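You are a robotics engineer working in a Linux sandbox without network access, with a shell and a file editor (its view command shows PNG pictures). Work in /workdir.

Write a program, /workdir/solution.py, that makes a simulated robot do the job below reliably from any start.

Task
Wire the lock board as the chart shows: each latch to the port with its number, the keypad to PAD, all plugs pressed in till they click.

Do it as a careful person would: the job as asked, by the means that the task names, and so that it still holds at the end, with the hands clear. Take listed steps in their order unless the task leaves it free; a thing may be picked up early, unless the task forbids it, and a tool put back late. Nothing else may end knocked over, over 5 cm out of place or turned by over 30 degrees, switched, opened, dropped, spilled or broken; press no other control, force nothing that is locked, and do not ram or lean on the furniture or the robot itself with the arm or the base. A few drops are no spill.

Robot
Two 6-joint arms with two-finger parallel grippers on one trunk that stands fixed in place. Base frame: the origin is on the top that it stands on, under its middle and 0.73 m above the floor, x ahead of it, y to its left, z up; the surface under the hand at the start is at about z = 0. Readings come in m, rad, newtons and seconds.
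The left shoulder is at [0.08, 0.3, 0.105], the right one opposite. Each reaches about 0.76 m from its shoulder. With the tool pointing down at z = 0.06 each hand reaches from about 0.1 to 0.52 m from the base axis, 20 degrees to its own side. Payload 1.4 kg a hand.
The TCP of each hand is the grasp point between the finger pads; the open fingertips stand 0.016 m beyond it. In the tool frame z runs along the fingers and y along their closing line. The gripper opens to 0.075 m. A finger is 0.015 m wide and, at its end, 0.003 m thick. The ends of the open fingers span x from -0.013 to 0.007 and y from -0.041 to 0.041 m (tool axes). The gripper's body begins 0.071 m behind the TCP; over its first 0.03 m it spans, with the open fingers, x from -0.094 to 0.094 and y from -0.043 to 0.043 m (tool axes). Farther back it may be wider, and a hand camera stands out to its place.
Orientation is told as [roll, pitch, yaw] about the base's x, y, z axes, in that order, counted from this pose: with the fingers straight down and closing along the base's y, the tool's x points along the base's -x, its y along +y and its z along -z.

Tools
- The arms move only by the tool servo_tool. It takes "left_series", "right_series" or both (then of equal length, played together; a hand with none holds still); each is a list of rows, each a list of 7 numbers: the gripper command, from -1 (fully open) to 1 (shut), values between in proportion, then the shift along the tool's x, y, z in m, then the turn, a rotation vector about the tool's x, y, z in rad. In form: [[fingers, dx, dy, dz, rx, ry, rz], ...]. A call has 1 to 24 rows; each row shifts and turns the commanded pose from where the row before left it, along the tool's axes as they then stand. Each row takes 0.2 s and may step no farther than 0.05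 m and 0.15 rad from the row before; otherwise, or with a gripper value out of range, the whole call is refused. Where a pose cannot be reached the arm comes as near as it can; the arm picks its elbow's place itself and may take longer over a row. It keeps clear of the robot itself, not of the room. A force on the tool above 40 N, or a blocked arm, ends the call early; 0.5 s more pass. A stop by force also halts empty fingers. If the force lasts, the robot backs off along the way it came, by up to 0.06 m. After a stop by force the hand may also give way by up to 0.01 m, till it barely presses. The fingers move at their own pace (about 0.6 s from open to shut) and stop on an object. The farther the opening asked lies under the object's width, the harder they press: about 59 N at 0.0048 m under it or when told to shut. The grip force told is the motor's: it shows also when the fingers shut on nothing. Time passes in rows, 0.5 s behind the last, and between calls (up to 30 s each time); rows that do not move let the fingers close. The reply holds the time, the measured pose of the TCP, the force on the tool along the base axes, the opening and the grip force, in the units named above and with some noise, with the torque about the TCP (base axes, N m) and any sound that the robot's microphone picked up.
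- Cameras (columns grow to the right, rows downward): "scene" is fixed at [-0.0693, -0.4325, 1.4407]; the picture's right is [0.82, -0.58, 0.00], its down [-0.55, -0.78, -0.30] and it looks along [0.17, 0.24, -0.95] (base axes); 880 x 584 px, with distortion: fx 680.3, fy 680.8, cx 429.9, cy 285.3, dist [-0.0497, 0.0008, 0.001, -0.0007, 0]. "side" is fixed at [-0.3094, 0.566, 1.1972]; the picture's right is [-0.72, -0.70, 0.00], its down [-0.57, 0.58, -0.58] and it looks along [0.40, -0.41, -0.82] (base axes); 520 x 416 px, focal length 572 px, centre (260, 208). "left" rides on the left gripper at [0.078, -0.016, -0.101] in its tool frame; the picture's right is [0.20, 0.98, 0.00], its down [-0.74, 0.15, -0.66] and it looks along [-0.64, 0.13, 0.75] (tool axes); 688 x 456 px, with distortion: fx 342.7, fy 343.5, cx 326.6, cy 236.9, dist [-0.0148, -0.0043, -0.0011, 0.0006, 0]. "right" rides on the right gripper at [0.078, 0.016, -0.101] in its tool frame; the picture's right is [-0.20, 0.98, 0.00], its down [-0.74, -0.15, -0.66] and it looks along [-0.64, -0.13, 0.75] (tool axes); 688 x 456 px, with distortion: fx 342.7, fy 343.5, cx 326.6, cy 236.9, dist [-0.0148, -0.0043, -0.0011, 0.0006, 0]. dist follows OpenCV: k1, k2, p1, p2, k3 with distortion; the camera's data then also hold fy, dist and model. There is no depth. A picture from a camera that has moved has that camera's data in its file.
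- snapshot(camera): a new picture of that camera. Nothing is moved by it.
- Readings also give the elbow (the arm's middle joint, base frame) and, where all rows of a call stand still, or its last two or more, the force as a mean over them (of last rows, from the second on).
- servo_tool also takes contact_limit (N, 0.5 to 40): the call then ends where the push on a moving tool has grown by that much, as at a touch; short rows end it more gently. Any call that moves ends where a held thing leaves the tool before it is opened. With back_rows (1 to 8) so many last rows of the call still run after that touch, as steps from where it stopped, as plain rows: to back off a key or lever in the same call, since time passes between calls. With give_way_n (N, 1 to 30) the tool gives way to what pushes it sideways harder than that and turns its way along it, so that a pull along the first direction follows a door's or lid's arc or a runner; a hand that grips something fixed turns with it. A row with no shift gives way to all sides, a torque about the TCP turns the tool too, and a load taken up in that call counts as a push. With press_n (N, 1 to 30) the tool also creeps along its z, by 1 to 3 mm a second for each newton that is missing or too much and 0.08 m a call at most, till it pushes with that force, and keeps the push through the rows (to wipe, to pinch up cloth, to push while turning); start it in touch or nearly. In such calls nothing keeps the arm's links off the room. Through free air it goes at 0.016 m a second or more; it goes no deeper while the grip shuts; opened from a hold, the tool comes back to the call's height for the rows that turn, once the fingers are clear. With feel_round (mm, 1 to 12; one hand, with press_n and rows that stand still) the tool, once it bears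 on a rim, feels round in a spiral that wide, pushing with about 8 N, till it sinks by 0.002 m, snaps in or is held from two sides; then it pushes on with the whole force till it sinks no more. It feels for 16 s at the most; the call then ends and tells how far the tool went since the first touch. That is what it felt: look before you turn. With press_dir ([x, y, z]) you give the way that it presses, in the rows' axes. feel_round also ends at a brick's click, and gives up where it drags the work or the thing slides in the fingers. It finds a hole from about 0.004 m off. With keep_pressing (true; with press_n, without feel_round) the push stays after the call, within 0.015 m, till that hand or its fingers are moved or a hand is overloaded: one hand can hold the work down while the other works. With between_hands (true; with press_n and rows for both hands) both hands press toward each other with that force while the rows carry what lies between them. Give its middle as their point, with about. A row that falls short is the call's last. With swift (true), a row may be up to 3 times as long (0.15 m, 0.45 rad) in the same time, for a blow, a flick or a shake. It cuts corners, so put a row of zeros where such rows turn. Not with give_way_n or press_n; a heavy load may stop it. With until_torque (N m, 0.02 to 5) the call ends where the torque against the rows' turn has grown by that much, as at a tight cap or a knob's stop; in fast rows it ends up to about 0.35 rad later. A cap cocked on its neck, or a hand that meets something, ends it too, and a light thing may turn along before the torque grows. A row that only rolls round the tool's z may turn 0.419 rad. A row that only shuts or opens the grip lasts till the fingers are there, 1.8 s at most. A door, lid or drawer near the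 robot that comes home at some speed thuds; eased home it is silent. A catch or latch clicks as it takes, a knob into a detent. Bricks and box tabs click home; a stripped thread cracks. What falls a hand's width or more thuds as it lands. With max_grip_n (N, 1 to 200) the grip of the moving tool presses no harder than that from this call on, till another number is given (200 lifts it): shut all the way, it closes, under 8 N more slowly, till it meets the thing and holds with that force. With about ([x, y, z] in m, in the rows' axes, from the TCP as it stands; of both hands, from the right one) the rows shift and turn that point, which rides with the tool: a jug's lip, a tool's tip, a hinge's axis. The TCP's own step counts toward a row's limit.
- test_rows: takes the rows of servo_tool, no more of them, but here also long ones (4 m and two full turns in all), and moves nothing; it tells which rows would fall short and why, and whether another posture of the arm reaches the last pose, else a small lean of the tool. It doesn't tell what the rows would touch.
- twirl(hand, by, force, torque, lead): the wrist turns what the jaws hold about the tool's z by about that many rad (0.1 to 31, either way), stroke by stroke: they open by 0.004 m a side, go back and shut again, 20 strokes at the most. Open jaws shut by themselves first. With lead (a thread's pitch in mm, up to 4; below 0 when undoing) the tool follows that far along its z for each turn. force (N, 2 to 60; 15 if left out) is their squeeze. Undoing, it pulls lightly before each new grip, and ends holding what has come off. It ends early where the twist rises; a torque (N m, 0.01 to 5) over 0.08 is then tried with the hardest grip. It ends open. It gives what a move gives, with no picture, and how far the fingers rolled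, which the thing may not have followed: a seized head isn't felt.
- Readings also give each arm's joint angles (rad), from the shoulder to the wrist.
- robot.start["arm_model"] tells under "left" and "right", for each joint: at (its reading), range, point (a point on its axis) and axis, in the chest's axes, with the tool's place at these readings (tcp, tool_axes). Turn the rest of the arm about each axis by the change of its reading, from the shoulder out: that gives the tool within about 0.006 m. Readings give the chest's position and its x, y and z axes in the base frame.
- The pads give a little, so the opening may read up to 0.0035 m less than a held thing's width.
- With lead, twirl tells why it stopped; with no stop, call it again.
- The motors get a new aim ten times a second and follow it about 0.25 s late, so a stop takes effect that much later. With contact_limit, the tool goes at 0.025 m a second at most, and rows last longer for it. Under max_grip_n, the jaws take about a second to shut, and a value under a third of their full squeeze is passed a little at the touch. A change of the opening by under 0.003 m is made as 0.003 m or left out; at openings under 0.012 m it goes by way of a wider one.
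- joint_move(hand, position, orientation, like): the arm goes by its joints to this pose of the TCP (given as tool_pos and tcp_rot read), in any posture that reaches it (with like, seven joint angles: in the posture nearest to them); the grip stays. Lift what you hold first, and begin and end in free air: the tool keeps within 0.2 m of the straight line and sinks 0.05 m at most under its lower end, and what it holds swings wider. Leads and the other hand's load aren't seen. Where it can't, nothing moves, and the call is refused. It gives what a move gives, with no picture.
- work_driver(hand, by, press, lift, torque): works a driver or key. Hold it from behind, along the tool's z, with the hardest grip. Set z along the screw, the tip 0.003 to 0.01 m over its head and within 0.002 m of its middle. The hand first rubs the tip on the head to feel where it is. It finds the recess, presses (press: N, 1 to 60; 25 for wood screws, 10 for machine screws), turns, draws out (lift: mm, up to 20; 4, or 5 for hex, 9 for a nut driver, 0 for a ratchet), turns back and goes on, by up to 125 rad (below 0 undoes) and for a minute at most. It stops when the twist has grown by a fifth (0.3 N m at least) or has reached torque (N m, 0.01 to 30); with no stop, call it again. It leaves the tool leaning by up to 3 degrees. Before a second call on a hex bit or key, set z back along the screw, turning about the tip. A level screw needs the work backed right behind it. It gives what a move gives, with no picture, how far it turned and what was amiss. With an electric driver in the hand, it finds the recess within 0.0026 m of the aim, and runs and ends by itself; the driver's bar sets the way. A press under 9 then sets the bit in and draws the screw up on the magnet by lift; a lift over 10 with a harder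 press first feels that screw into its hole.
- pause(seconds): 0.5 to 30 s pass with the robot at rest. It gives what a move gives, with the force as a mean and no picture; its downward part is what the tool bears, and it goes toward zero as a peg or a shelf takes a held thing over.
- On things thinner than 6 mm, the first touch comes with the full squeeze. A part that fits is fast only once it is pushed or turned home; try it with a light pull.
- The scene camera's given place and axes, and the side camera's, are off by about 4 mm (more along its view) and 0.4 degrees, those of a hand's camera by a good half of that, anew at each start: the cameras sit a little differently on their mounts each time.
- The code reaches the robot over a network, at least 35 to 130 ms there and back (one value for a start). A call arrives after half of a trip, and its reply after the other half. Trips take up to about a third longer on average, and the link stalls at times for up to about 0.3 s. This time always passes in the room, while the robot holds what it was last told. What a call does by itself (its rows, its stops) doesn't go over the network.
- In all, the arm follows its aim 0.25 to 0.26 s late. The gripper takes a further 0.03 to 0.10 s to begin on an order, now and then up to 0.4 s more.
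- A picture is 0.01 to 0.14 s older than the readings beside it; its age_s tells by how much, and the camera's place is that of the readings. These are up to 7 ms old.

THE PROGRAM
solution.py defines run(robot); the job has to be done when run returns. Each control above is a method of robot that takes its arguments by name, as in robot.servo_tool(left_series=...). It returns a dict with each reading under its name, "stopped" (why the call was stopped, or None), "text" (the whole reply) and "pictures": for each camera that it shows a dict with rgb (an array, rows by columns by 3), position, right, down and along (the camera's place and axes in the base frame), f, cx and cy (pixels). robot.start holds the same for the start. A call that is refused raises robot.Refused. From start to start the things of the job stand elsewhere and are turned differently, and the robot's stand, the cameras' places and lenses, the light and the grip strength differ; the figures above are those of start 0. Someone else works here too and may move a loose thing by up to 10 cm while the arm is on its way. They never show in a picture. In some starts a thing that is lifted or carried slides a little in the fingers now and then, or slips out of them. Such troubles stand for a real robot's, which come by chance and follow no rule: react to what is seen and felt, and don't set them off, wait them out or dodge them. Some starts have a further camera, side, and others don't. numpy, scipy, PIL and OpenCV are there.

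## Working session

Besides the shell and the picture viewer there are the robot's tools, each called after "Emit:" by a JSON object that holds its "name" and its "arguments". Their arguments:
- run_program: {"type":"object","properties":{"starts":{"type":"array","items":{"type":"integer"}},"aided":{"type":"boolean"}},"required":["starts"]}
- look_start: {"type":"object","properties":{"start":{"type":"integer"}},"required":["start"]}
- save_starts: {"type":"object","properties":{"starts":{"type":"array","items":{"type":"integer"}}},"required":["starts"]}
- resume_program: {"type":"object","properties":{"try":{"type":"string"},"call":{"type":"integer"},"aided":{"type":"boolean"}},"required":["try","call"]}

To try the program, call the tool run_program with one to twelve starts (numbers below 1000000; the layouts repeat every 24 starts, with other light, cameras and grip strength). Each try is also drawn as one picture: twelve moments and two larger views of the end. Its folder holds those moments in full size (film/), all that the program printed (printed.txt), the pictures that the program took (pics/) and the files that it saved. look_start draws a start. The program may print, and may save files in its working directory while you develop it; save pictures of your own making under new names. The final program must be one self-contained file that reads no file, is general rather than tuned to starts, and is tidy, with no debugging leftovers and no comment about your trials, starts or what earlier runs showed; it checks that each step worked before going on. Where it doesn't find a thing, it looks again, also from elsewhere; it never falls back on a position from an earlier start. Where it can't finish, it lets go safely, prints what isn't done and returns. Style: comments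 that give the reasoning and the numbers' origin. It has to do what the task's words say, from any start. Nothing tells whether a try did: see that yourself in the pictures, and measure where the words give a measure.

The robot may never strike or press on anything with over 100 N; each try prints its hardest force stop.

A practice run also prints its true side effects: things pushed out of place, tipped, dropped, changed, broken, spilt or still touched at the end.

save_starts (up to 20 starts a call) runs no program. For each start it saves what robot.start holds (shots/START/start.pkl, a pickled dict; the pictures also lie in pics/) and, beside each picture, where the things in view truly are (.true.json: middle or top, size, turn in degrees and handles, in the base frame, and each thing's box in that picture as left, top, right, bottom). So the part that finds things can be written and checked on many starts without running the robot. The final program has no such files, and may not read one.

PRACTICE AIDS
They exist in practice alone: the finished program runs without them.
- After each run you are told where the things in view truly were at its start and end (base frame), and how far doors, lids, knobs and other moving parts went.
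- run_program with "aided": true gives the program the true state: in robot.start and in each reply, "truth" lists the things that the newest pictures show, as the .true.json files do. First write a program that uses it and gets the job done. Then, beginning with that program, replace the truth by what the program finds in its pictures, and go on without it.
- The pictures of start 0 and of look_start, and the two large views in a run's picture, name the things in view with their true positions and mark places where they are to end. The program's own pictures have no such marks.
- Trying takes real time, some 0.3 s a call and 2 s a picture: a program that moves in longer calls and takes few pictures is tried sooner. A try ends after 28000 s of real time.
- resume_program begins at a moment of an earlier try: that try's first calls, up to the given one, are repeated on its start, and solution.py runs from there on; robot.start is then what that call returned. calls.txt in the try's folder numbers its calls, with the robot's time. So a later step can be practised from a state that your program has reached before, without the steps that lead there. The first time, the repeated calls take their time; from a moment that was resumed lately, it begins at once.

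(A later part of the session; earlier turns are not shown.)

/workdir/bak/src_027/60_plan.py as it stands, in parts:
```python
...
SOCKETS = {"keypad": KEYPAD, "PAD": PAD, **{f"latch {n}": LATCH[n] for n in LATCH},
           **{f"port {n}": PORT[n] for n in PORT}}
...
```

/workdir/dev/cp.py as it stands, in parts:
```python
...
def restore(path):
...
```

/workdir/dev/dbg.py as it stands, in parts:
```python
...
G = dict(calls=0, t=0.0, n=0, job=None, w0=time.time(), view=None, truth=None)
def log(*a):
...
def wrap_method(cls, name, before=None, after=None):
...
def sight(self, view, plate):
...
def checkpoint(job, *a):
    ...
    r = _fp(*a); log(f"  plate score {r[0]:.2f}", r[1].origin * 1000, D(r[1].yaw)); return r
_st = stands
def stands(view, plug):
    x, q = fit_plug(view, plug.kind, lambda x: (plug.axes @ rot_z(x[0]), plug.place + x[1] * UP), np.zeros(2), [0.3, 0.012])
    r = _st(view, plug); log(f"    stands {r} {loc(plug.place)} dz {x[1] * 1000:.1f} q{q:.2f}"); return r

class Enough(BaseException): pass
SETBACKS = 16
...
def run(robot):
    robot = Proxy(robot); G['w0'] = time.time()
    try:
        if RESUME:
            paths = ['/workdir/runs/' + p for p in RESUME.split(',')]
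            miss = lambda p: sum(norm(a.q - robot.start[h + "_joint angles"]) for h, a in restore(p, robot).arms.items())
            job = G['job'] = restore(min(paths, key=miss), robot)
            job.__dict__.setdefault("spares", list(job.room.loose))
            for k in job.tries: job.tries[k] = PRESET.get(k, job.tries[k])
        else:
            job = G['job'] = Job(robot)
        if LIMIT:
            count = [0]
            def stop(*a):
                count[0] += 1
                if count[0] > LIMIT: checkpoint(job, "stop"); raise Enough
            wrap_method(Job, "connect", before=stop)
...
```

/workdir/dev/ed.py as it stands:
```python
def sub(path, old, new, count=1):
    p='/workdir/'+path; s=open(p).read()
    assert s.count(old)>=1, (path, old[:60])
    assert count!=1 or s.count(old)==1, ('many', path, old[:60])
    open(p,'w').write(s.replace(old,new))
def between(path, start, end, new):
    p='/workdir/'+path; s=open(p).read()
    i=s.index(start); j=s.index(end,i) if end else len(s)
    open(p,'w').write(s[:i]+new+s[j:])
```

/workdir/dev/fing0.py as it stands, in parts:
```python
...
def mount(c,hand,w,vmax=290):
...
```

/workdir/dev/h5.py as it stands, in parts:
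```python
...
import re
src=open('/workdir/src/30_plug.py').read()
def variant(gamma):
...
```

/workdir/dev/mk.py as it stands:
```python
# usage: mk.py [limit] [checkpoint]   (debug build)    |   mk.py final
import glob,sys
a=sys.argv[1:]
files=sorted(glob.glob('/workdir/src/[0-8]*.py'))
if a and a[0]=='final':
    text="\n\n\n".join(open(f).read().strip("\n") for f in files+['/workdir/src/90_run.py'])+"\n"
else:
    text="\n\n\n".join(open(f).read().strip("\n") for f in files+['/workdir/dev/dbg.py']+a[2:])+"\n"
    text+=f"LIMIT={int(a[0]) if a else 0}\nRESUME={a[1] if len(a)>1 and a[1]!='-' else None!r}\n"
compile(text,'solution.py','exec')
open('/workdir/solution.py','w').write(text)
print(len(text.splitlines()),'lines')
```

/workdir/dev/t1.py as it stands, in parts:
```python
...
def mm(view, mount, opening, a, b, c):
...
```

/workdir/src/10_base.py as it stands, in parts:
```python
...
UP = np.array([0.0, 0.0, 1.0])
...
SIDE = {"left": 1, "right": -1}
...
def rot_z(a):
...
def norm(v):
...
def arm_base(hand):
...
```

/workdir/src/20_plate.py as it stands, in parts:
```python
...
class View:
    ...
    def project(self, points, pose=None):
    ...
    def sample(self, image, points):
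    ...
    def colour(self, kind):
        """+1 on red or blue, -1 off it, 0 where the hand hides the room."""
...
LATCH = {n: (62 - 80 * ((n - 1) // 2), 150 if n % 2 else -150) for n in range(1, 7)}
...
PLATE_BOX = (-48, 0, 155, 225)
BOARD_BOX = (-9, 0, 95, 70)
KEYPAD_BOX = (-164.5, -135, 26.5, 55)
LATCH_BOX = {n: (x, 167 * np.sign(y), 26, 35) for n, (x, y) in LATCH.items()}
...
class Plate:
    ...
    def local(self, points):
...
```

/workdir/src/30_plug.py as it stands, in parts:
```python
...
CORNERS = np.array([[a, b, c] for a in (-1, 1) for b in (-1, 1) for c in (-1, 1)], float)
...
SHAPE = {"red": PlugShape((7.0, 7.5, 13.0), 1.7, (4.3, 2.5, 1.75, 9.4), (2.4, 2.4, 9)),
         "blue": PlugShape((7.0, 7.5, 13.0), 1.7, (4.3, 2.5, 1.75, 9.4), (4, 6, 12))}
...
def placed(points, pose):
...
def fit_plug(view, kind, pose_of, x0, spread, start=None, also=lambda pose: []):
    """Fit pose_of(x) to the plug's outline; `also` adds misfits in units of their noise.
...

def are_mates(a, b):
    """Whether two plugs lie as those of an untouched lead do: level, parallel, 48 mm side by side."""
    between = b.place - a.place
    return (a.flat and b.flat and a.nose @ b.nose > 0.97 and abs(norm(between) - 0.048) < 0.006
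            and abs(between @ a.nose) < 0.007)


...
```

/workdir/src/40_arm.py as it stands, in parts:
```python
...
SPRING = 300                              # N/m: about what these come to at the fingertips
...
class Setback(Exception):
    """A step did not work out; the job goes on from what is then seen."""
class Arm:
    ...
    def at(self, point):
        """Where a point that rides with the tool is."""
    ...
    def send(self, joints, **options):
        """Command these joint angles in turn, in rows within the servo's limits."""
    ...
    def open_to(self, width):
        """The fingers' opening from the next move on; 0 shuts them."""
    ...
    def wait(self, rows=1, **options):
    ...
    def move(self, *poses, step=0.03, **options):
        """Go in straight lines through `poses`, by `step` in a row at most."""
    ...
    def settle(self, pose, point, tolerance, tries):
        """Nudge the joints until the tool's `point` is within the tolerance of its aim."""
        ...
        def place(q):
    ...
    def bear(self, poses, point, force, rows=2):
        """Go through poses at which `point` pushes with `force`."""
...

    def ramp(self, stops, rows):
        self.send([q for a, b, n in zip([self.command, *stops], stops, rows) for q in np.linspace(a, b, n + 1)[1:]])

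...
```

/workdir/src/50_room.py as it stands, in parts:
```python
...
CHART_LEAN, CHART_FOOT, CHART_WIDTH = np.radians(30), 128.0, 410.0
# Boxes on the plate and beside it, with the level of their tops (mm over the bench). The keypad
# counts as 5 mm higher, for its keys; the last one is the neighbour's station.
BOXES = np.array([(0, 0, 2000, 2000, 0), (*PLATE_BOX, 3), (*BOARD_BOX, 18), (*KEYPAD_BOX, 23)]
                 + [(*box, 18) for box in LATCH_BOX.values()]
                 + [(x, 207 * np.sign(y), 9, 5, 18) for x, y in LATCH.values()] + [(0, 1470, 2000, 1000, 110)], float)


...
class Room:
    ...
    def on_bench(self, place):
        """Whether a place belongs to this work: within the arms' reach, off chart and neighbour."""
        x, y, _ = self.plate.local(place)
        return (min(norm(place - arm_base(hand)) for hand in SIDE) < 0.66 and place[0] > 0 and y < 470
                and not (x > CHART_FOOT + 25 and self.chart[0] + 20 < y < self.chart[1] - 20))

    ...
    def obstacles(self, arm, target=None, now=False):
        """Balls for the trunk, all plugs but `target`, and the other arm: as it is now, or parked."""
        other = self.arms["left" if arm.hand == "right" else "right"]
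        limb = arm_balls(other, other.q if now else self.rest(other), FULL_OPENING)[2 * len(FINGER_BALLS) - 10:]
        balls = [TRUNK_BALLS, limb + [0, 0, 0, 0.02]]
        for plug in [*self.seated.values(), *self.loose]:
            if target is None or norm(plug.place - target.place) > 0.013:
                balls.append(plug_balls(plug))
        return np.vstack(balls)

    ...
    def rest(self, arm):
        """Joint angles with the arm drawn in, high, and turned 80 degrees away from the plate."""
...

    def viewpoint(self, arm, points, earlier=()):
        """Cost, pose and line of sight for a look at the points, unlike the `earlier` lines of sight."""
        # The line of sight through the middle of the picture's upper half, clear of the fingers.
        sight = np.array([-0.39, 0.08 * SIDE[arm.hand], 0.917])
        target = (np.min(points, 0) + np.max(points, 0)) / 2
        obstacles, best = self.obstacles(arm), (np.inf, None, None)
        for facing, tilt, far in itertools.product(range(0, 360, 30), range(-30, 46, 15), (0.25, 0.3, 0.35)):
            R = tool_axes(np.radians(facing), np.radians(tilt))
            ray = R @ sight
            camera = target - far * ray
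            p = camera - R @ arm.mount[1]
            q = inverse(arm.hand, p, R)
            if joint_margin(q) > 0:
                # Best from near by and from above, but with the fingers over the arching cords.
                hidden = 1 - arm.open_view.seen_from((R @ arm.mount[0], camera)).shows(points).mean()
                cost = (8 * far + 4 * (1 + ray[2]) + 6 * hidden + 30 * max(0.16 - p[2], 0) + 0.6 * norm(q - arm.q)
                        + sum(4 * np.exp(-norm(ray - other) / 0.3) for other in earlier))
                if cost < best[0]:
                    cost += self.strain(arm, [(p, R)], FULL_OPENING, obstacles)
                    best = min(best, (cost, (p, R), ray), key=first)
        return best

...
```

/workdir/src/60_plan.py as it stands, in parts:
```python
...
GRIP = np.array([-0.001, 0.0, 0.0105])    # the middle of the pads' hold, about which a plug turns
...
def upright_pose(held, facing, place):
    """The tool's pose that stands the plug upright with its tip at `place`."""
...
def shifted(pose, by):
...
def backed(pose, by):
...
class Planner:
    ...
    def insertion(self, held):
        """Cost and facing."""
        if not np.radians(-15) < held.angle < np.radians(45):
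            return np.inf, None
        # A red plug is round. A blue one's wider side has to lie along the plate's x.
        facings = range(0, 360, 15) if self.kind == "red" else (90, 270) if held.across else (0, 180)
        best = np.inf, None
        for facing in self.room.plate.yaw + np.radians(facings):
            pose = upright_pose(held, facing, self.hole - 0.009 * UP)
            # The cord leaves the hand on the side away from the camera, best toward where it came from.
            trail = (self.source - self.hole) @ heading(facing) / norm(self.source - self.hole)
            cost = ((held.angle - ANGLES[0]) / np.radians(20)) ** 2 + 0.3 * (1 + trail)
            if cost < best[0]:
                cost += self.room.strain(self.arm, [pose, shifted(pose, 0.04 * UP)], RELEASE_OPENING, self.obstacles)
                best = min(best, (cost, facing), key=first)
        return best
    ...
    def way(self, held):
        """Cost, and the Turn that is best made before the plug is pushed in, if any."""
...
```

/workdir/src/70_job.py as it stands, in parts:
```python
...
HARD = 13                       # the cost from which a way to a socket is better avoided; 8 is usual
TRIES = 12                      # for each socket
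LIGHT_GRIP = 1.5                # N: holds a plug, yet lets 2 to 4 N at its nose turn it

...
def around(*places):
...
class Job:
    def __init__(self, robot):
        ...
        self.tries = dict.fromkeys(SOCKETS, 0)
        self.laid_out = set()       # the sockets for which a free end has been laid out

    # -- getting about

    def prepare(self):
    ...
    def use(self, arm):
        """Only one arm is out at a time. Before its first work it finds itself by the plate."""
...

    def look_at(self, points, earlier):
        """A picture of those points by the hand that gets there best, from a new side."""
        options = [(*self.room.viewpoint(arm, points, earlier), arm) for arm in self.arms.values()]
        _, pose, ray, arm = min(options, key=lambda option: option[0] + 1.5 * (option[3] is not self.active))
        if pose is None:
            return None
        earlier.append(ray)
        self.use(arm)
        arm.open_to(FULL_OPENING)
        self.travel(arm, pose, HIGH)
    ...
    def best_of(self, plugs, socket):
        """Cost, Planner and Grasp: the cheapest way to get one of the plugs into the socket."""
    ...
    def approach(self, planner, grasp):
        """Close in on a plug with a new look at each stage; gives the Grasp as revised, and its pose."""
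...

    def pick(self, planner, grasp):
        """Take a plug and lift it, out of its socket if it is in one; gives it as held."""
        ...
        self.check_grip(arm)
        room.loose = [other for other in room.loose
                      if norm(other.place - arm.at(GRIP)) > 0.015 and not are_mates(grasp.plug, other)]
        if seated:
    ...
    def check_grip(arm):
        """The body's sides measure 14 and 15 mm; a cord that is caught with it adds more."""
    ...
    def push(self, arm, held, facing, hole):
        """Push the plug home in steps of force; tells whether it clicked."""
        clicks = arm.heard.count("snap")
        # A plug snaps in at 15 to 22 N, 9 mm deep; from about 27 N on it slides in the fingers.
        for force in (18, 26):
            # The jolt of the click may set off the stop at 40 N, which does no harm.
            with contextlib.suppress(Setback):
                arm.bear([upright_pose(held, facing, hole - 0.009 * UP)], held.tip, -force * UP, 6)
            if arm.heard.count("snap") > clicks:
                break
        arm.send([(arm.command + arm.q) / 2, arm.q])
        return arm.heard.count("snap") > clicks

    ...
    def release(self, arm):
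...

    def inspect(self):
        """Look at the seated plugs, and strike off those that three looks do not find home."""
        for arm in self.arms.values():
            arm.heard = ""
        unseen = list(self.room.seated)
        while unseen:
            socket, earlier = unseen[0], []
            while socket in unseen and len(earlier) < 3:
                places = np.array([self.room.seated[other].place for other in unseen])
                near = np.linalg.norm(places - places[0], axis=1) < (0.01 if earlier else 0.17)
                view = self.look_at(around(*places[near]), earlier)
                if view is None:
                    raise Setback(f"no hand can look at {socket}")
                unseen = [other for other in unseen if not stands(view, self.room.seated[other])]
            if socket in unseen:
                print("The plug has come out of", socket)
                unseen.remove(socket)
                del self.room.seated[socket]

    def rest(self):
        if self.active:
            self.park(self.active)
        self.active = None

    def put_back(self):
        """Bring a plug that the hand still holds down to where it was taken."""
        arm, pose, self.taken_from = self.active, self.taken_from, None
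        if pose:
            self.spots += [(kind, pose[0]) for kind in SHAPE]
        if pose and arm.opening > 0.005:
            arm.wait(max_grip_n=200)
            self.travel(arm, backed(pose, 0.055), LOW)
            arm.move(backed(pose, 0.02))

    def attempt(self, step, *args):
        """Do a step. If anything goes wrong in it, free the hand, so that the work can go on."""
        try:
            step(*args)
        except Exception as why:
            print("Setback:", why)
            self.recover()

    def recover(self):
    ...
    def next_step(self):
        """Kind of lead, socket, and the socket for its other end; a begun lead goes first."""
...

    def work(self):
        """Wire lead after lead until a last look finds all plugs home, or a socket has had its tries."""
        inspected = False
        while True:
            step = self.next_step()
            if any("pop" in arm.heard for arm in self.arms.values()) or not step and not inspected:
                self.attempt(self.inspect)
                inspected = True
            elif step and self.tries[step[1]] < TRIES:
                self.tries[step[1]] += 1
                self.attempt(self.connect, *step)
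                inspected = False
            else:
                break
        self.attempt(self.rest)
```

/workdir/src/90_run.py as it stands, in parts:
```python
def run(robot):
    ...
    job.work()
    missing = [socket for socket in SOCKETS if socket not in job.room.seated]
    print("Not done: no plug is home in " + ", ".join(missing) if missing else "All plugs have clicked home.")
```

```bash
cd /workdir/dev; cat > e.py <<'E'
from ed import *
# walls, bench
sub('src/50_room.py', '''# Boxes on the plate and beside it, with the level of their tops (mm over the bench). The keypad
# counts as 5 mm higher, for its keys; the last one is the neighbour's station.
BOXES = np.array([(0, 0, 2000, 2000, 0), (*PLATE_BOX, 3), (*BOARD_BOX, 18), (*KEYPAD_BOX, 23)]
                 + [(*box, 18) for box in LATCH_BOX.values()]
                 + [(x, 207 * np.sign(y), 9, 5, 18) for x, y in LATCH.values()] + [(0, 1470, 2000, 1000, 110)], float)
''', '''# Boxes on the plate and round it, with the level of their tops (mm over the bench). The keypad
# counts as 5 mm higher, for its keys. The last four are the neighbour's station, the side wall,
# the back wall and the cartons behind the robot.
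BOXES = np.array([(0, 0, 2000, 2000, 0), (*PLATE_BOX, 3), (*BOARD_BOX, 18), (*KEYPAD_BOX, 23)]
                 + [(*box, 18) for box in LATCH_BOX.values()]
                 + [(x, 207 * np.sign(y), 9, 5, 18) for x, y in LATCH.values()]
                 + [(0, 1470, 2000, 1000, 110), (0, -1940, 2000, 1000, 2000),
                    (1375, 0, 1000, 2000, 2000), (-1550, 0, 1000, 2000, 200)], float)
''')
sub('src/50_room.py', '''        """Whether a place belongs to this work: within the arms' reach, off chart and neighbour."""
        x, y, _ = self.plate.local(place)
        return (min(norm(place - arm_base(hand)) for hand in SIDE) < 0.66 and place[0] > 0 and y < 470
''', '''        """Whether a place belongs to this work: in the arms' reach, between the bench's end and
        the neighbour's station, and not on the chart."""
        x, y, _ = self.plate.local(place)
        return (min(norm(place - arm_base(hand)) for hand in SIDE) < 0.66 and place[0] > 0 and -610 < y < 470
''')
sub('src/50_room.py', "limb + [0, 0, 0, 0.02]]", "limb + [0, 0, 0, 0.045]]")
sub('src/50_room.py', '''    def viewpoint(self, arm, points, earlier=()):
        """Cost, pose and line of sight for a look at the points, unlike the `earlier` lines of sight."""
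''', '''    def viewpoint(self, arm, points, earlier=(), steep=1.0):
        """Cost, pose and line of sight for a look at the points, unlike the `earlier` lines of sight.

        `steep` is the sine of the best angle for that line against the bench.
        """
''')
sub('src/50_room.py', '''                # Best from near by and from above, but with the fingers over the arching cords.
''', '''                # Best from near by, but with the fingers over the arching cords.
''')
sub('src/50_room.py', "4 * (1 + ray[2])", "4 * abs(steep + ray[2])")
sub('src/60_plan.py', "np.radians(-15) < held.angle", "np.radians(-10) < held.angle")

between('src/30_plug.py', 'def stands(view, plug):', 'def are_mates', '''def rise_of(view, plug):
    """How far a seated plug seems raised, and the weight of that sight (1 / mm2); None if it isn't seen.

    It is not seen if its colour fails to fill its place, or if it stands as high as before its click, 6 mm.
    """
    def pose_of(x):
        return plug.axes @ rot_z(x[0]), plug.place + x[1] * UP

    x, quality = fit_plug(view, plug.kind, pose_of, np.zeros(2), [0.3, 0.012])
    core = np.array([CORNERS * SHAPE[plug.kind].half * [a, a, b] for a in (0.1, 0.5) for b in (0.2, 0.6)])
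    filled = view.sample(view.colour(plug.kind), placed(core, plug.pose)).mean()
    # A cord of the other colour may cross it; then its outline has to make up for that.
    if not (filled > -0.2 and x[1] < 0.0042 if quality > 0.45 else filled > 0.55):
        return None
    # A full outline is placed to 0.25 pixels. With its rounded top, a plug at home seems 0.35 mm low.
    pixels_per_mm = norm(np.diff(view.project([plug.place, plug.place + 0.001 * UP]), axis=0))
    return x[1] + 0.00035, (quality * pixels_per_mm / 0.25) ** 2 * (quality > 0.3)


''')

sub('src/70_job.py', '''        self.laid_out = set()       # the sockets for which a free end has been laid out
''', '''        self.laid_out = set()       # the sockets for which a free end has been laid out
        self.raised = {}            # by socket, how far plugs were last seen to stand over their homes
        self.presses = dict.fromkeys(SOCKETS, 0)
''')
sub('src/70_job.py', '''TRIES = 12                      # for each socket
''', '''TRIES, PRESSES = 12, 3          # for each socket: to get a plug in, and to press a raised one down
RAISED = 0.001                  # the least rise that a look tells from none; it is good to 0.4 mm
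''')
sub('src/70_job.py', '''    def look_at(self, points, earlier):
        """A picture of those points by the hand that gets there best, from a new side."""
        options = [(*self.room.viewpoint(arm, points, earlier), arm) for arm in self.arms.values()]
        _, pose, ray, arm = min(options, key=lambda option: option[0] + 1.5 * (option[3] is not self.active))
        if pose is None:
            return None
        earlier.append(ray)
        self.use(arm)
''', '''    def look_at(self, points, earlier, steep=1.0):
        """A picture of those points by the hand that gets there best, from a new side."""
        options = [(*self.room.viewpoint(arm, points, earlier, steep), arm) for arm in self.arms.values()]
        _, pose, ray, arm = min(options, key=lambda option: option[0] + 1.5 * (option[3] is not self.active))
        if pose is None:
            return None
        planned_blind = arm.hand not in self.sighted
        self.use(arm)
        if planned_blind:
            return self.look_at(points, earlier, steep)
        earlier.append(ray)
''')
between('src/70_job.py', '    def pick(self, planner, grasp):', '        room.loose = [other for other in room.loose\n', '''    def close_on(self, arm, pose, seated):
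        """Go the last way down to a plug and shut the fingers on it."""
        arm.move(backed(pose, 0.007), pose, step=0.008)
        arm.settle(pose, GRIP, 0.002, 1)
        miss = pose[0] + pose[1] @ GRIP - arm.at(GRIP)
        if miss @ pose[1][:, 2] > 0.004:
            # A cord under the fingers holds the soft arm off, so it is pressed down with up to 5 N.
            arm.bear([pose], GRIP, min(SPRING, 5 / norm(miss)) * miss)
        # A finger that meets something fixed at full speed strikes it hard; under 8 N they shut slowly.
        arm.open_to(0)
        for squeeze in (7, 15, 30, 200) if seated else (7, 200):
            arm.wait(max_grip_n=squeeze)
        self.check_grip(arm)

    def pick(self, planner, grasp):
        """Take a plug and lift it, out of its socket if it is in one; gives it as held."""
        arm, room = planner.arm, self.room
        grasp, pose = self.approach(planner, grasp)
        seated = grasp.plug in room.seated.values()
        self.close_on(arm, pose, seated)
''')
sub('src/70_job.py', '''        clicks = arm.heard.count("snap")
        # A plug snaps in at 15 to 22 N, 9 mm deep; from about 27 N on it slides in the fingers.
''', '''        clicks, shape = arm.heard.count("snap"), SHAPE[held.kind]
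        home = upright_pose(held, facing, hole - (shape.tip - shape.half[2]) * UP)
        # A plug snaps in at 15 to 22 N; from about 27 N on it slides in the fingers.
''')
sub('src/70_job.py', "arm.bear([upright_pose(held, facing, hole - 0.009 * UP)], held.tip, -force * UP, 6)", "arm.bear([home], held.tip, -force * UP, 6)")
sub('src/70_job.py', "        arm.send([(arm.command + arm.q) / 2, arm.q])\n", "        arm.relax()\n")
sub('src/40_arm.py', '''    def ramp(self, stops, rows):
''', '''    def relax(self):
        self.ramp([self.q], [2])

    def ramp(self, stops, rows):
''')
between('src/70_job.py', '    def inspect(self):', '    def rest(self):', '''    def inspect(self):
        """Look at the seated plugs: strike off those that three looks do not find, and note the raised ones."""
        for arm in self.arms.values():
            arm.heard = ""
        seated, sights = self.room.seated, {socket: [] for socket in self.room.seated}

        def unsure(socket):
            return sum(weight for _, weight in sights[socket]) < 6      # that is 0.4 mm

        self.raised = {}
        for socket in list(seated):
            earlier = []
            while unsure(socket) and len(earlier) < 3:
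                near = [plug.place for other, plug in seated.items() if unsure(other)
                        and norm(plug.place - seated[socket].place) < (0.01 if earlier else 0.13)]
                # A rise shows from the side; under 45 degrees other plugs and cords get in the way.
                view = self.look_at(around(*near), earlier, 0.7)
                if view is None:
                    raise Setback(f"no hand can look at {socket}")
                for other, plug in seated.items():
                    sights[other] += filter(None, [rise_of(view, plug)])
            if not sights[socket]:
                print("The plug has come out of", socket)
                del seated[socket]
        for socket in seated:
            # The guess before any sight is that the plug is home, give or take 1.5 mm.
            rises, weights = np.array([(0.0, 0.45), *sights[socket]]).T
            if rises @ weights > RAISED * weights.sum():
                self.raised[socket] = rises @ weights / weights.sum()

    def press_home(self, socket):
        """A pull of 9 N at its cord draws a plug up by as much as 4 mm without a sound; 12 N bring it back."""
        _, planner, grasp = self.best_of([self.room.seated[socket]], socket)
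        if planner is None:
            raise Setback(f"no hand can take the plug in {socket}")
        grasp, pose = self.approach(planner, grasp)
        self.close_on(planner.arm, shifted(pose, self.raised[socket] * UP), True)
        planner.arm.bear([pose], grasp.held.tip, -18 * UP, 6)
        planner.arm.relax()
        self.release(planner.arm)

''')
between('src/70_job.py', '    def work(self):', None, '''    def work(self):
        """Wire lead after lead until a last look finds all plugs home, or a socket has had its tries."""
        inspected = False
        while True:
            step = self.next_step()
            raised = [socket for socket in self.raised if self.presses[socket] < PRESSES]
            if any("pop" in arm.heard for arm in self.arms.values()) or not step and not inspected:
                self.attempt(self.inspect)
                inspected = True
            elif step and self.tries[step[1]] < TRIES:
                self.tries[step[1]] += 1
                self.attempt(self.connect, *step)
                inspected = False
            elif raised and not step:
                for socket in raised:
                    self.presses[socket] += 1
                    self.attempt(self.press_home, socket)
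                inspected = False
            else:
                break
        self.attempt(self.rest)
''')
sub('src/90_run.py', "if socket not in job.room.seated]", "if socket not in job.room.seated or socket in job.raised]")

between('dev/dbg.py', '_st = stands', 'class Enough', '''_ro = rise_of
def rise_of(view, plug):
    r = _ro(view, plug)
    tr = [t["centre"][2] for t in G['truth'] or [] if t["name"].endswith("plug") and norm(np.array(t["centre"]) + G['job'].active.error[8:11] - plug.place) < 0.02]
    name = [k for k, v in G['job'].room.seated.items() if v is plug][0]
    if r: log(f"    rise {name}: {r[0] * 1000:.2f} w{r[1]:.1f}", tr)
    return r
wrap_method(Job, "inspect", before=lambda s: checkpoint(s, "inspect"), after=lambda s, r: log("  RAISED", {k: round(v * 1000, 1) for k, v in s.raised.items()}))
wrap_method(Job, "press_home", before=lambda s, socket: checkpoint(s, "press", socket))

''')
sub('dev/dbg.py', '''            job.__dict__.setdefault("spares", list(job.room.loose))
''', '''            job.__dict__.setdefault("raised", {}); job.__dict__.setdefault("presses", dict.fromkeys(SOCKETS, 0))
''')
E
python3 e.py && cd .. && python3 dev/mk.py 0 && python3 dev/lint.py v; grep -n "stands" src/* dev/dbg.py
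```

```text
2357 lines
unused d in along_outline
unused s in finger_parts
unused lead in bear
unused face in find_chart
unused R in raised
unused axis in raised
unused swept in detour
unused R in hanging
unused n in wall_spots
unused x in wall_spots
unused s in wall_spots
unused shown in remember
unused better in remember
unused plate in find_spare
unused near in find_spare
unused near in follow_cord
unused stale in follow_cord
unused others in track
unused attempt in enter
unused goal in laying
never used __getattr__
never used run
long 759 121
long 790 130
long 1135 122
long 1228 122
long 1302 121
long 1327 124
long 1498 125
long 1520 127
long 1849 121
long 2007 129
long 2014 131
long 2019 121
long 2190 123
long 2191 140
long 2197 135
long 2198 164
long 2199 168
long 2221 137
long 2222 225
long 2227 162
long 2234 166
long 2247 166
long 2249 136
long 2263 150
long 2274 211
long 2275 179
long 2277 159
long 2278 135
long 2279 203
long 2280 195
long 2282 206
long 2284 190
long 2288 138
long 2293 176
long 2313 163
long 2317 160
long 2329 121
long 2355 134
src/20_plate.py:234:    """Where the plate stands in the base frame."""
src/30_plug.py:233:    It is not seen if its colour fails to fill its place, or if it stands as high as before its click, 6 mm.
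src/60_plan.py:44:    """The tool's pose that stands the plug upright with its tip at `place`."""
src/70_job.py:389:        """The plug that stands on the board's level, seen anew if it shows well.
```

```bash
cd /workdir/dev; cat > e.py <<'E'
from ed import *
sub('src/70_job.py', '''        """Do a step. If anything goes wrong in it, free the hand, so that the work can go on."""
        try:
            step(*args)
        except Exception as why:
            print("Setback:", why)
            self.recover()
''', '''        """Do a step and tell whether it worked. If not, free the hand, so that the work can go on."""
        try:
            step(*args)
        except Exception as why:
            print("Setback:", why)
            self.recover()
            return False
        return True
''')
sub('src/70_job.py', '''                self.attempt(self.inspect)
                inspected = True
''', '''                if not any(self.attempt(self.inspect) for _ in range(3)):
                    print("The plugs could not be checked by sight")
                inspected = True
''')
E
python3 e.py && cd .. && python3 dev/mk.py 0 && cd dev && cat > t_view.py <<'E'
from cp import *
import time
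for run in ('039_start68','039_start59'):
    cps=sorted(glob.glob(f'/workdir/runs/{run}/cp*.pkl'))
    job=restore(run+'/'+cps[-1].split('/')[-1])
    for sock in ('keypad','latch 2','latch 1','port 2'):
        pl=job.room.seated[sock].place
        near=[p.place for p in job.room.seated.values() if norm(p.place-pl)<0.13]
        earlier=[]
        for k in range(3):
            opts=[(*job.room.viewpoint(a,around(*near),earlier,0.7),a) for a in job.arms.values()]
            c,pose,ray,arm=min(opts,key=first); earlier.append(ray); near=[pl]
            cam=pose[0]+pose[1]@arm.mount[1]; r=pl-cam
            print(run,sock,arm.hand,f"cost {c:.1f} elev {np.degrees(np.arcsin(-ray[2])):.0f} px/mm {343/1000*norm(r[:2])/norm(r)**2:.2f} z {pose[0][2]:.2f}")
E
python3 t_view.py
```

```text
2360 lines
039_start68 keypad left cost 3.5 elev 37 px/mm 0.89 z 0.16
039_start68 keypad right cost 4.1 elev 52 px/mm 0.85 z 0.15
039_start68 keypad left cost 4.8 elev 37 px/mm 0.92 z 0.16
039_start68 latch 2 left cost 3.6 elev 37 px/mm 0.82 z 0.16
039_start68 latch 2 right cost 3.8 elev 37 px/mm 0.92 z 0.16
039_start68 latch 2 right cost 5.2 elev 37 px/mm 0.92 z 0.16
039_start68 latch 1 left cost 3.4 elev 37 px/mm 0.93 z 0.16
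039_start68 latch 1 left cost 4.0 elev 37 px/mm 0.92 z 0.16
039_start68 latch 1 right cost 4.7 elev 37 px/mm 0.92 z 0.16
039_start68 port 2 left cost 3.3 elev 37 px/mm 0.87 z 0.16
039_start68 port 2 right cost 4.0 elev 37 px/mm 0.92 z 0.16
039_start68 port 2 left cost 4.7 elev 37 px/mm 0.92 z 0.16
039_start59 keypad left cost 3.5 elev 37 px/mm 0.92 z 0.16
039_start59 keypad right cost 4.3 elev 52 px/mm 0.85 z 0.15
039_start59 keypad left cost 4.6 elev 37 px/mm 0.92 z 0.16
039_start59 latch 2 right cost 3.7 elev 37 px/mm 0.89 z 0.16
039_start59 latch 2 right cost 4.5 elev 37 px/mm 0.92 z 0.16
039_start59 latch 2 right cost 5.5 elev 68 px/mm 0.44 z 0.18
039_start59 latch 1 left cost 3.3 elev 37 px/mm 0.93 z 0.16
039_start59 latch 1 left cost 4.1 elev 37 px/mm 0.92 z 0.16
039_start59 latch 1 right cost 4.7 elev 37 px/mm 0.92 z 0.16
039_start59 port 2 left cost 3.3 elev 37 px/mm 0.87 z 0.16
039_start59 port 2 right cost 4.0 elev 37 px/mm 0.92 z 0.16
039_start59 port 2 left cost 4.7 elev 37 px/mm 0.92 z 0.16
```

```bash
cd /workdir; sed -i 's/# A rise shows from the side; under 45 degrees other plugs and cords get in the way./# A rise shows best from the side, but from very low other plugs and cords get in the way./' src/70_job.py; python3 dev/mk.py 0; cp -r src bak/src_041
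```

```text
2360 lines
```

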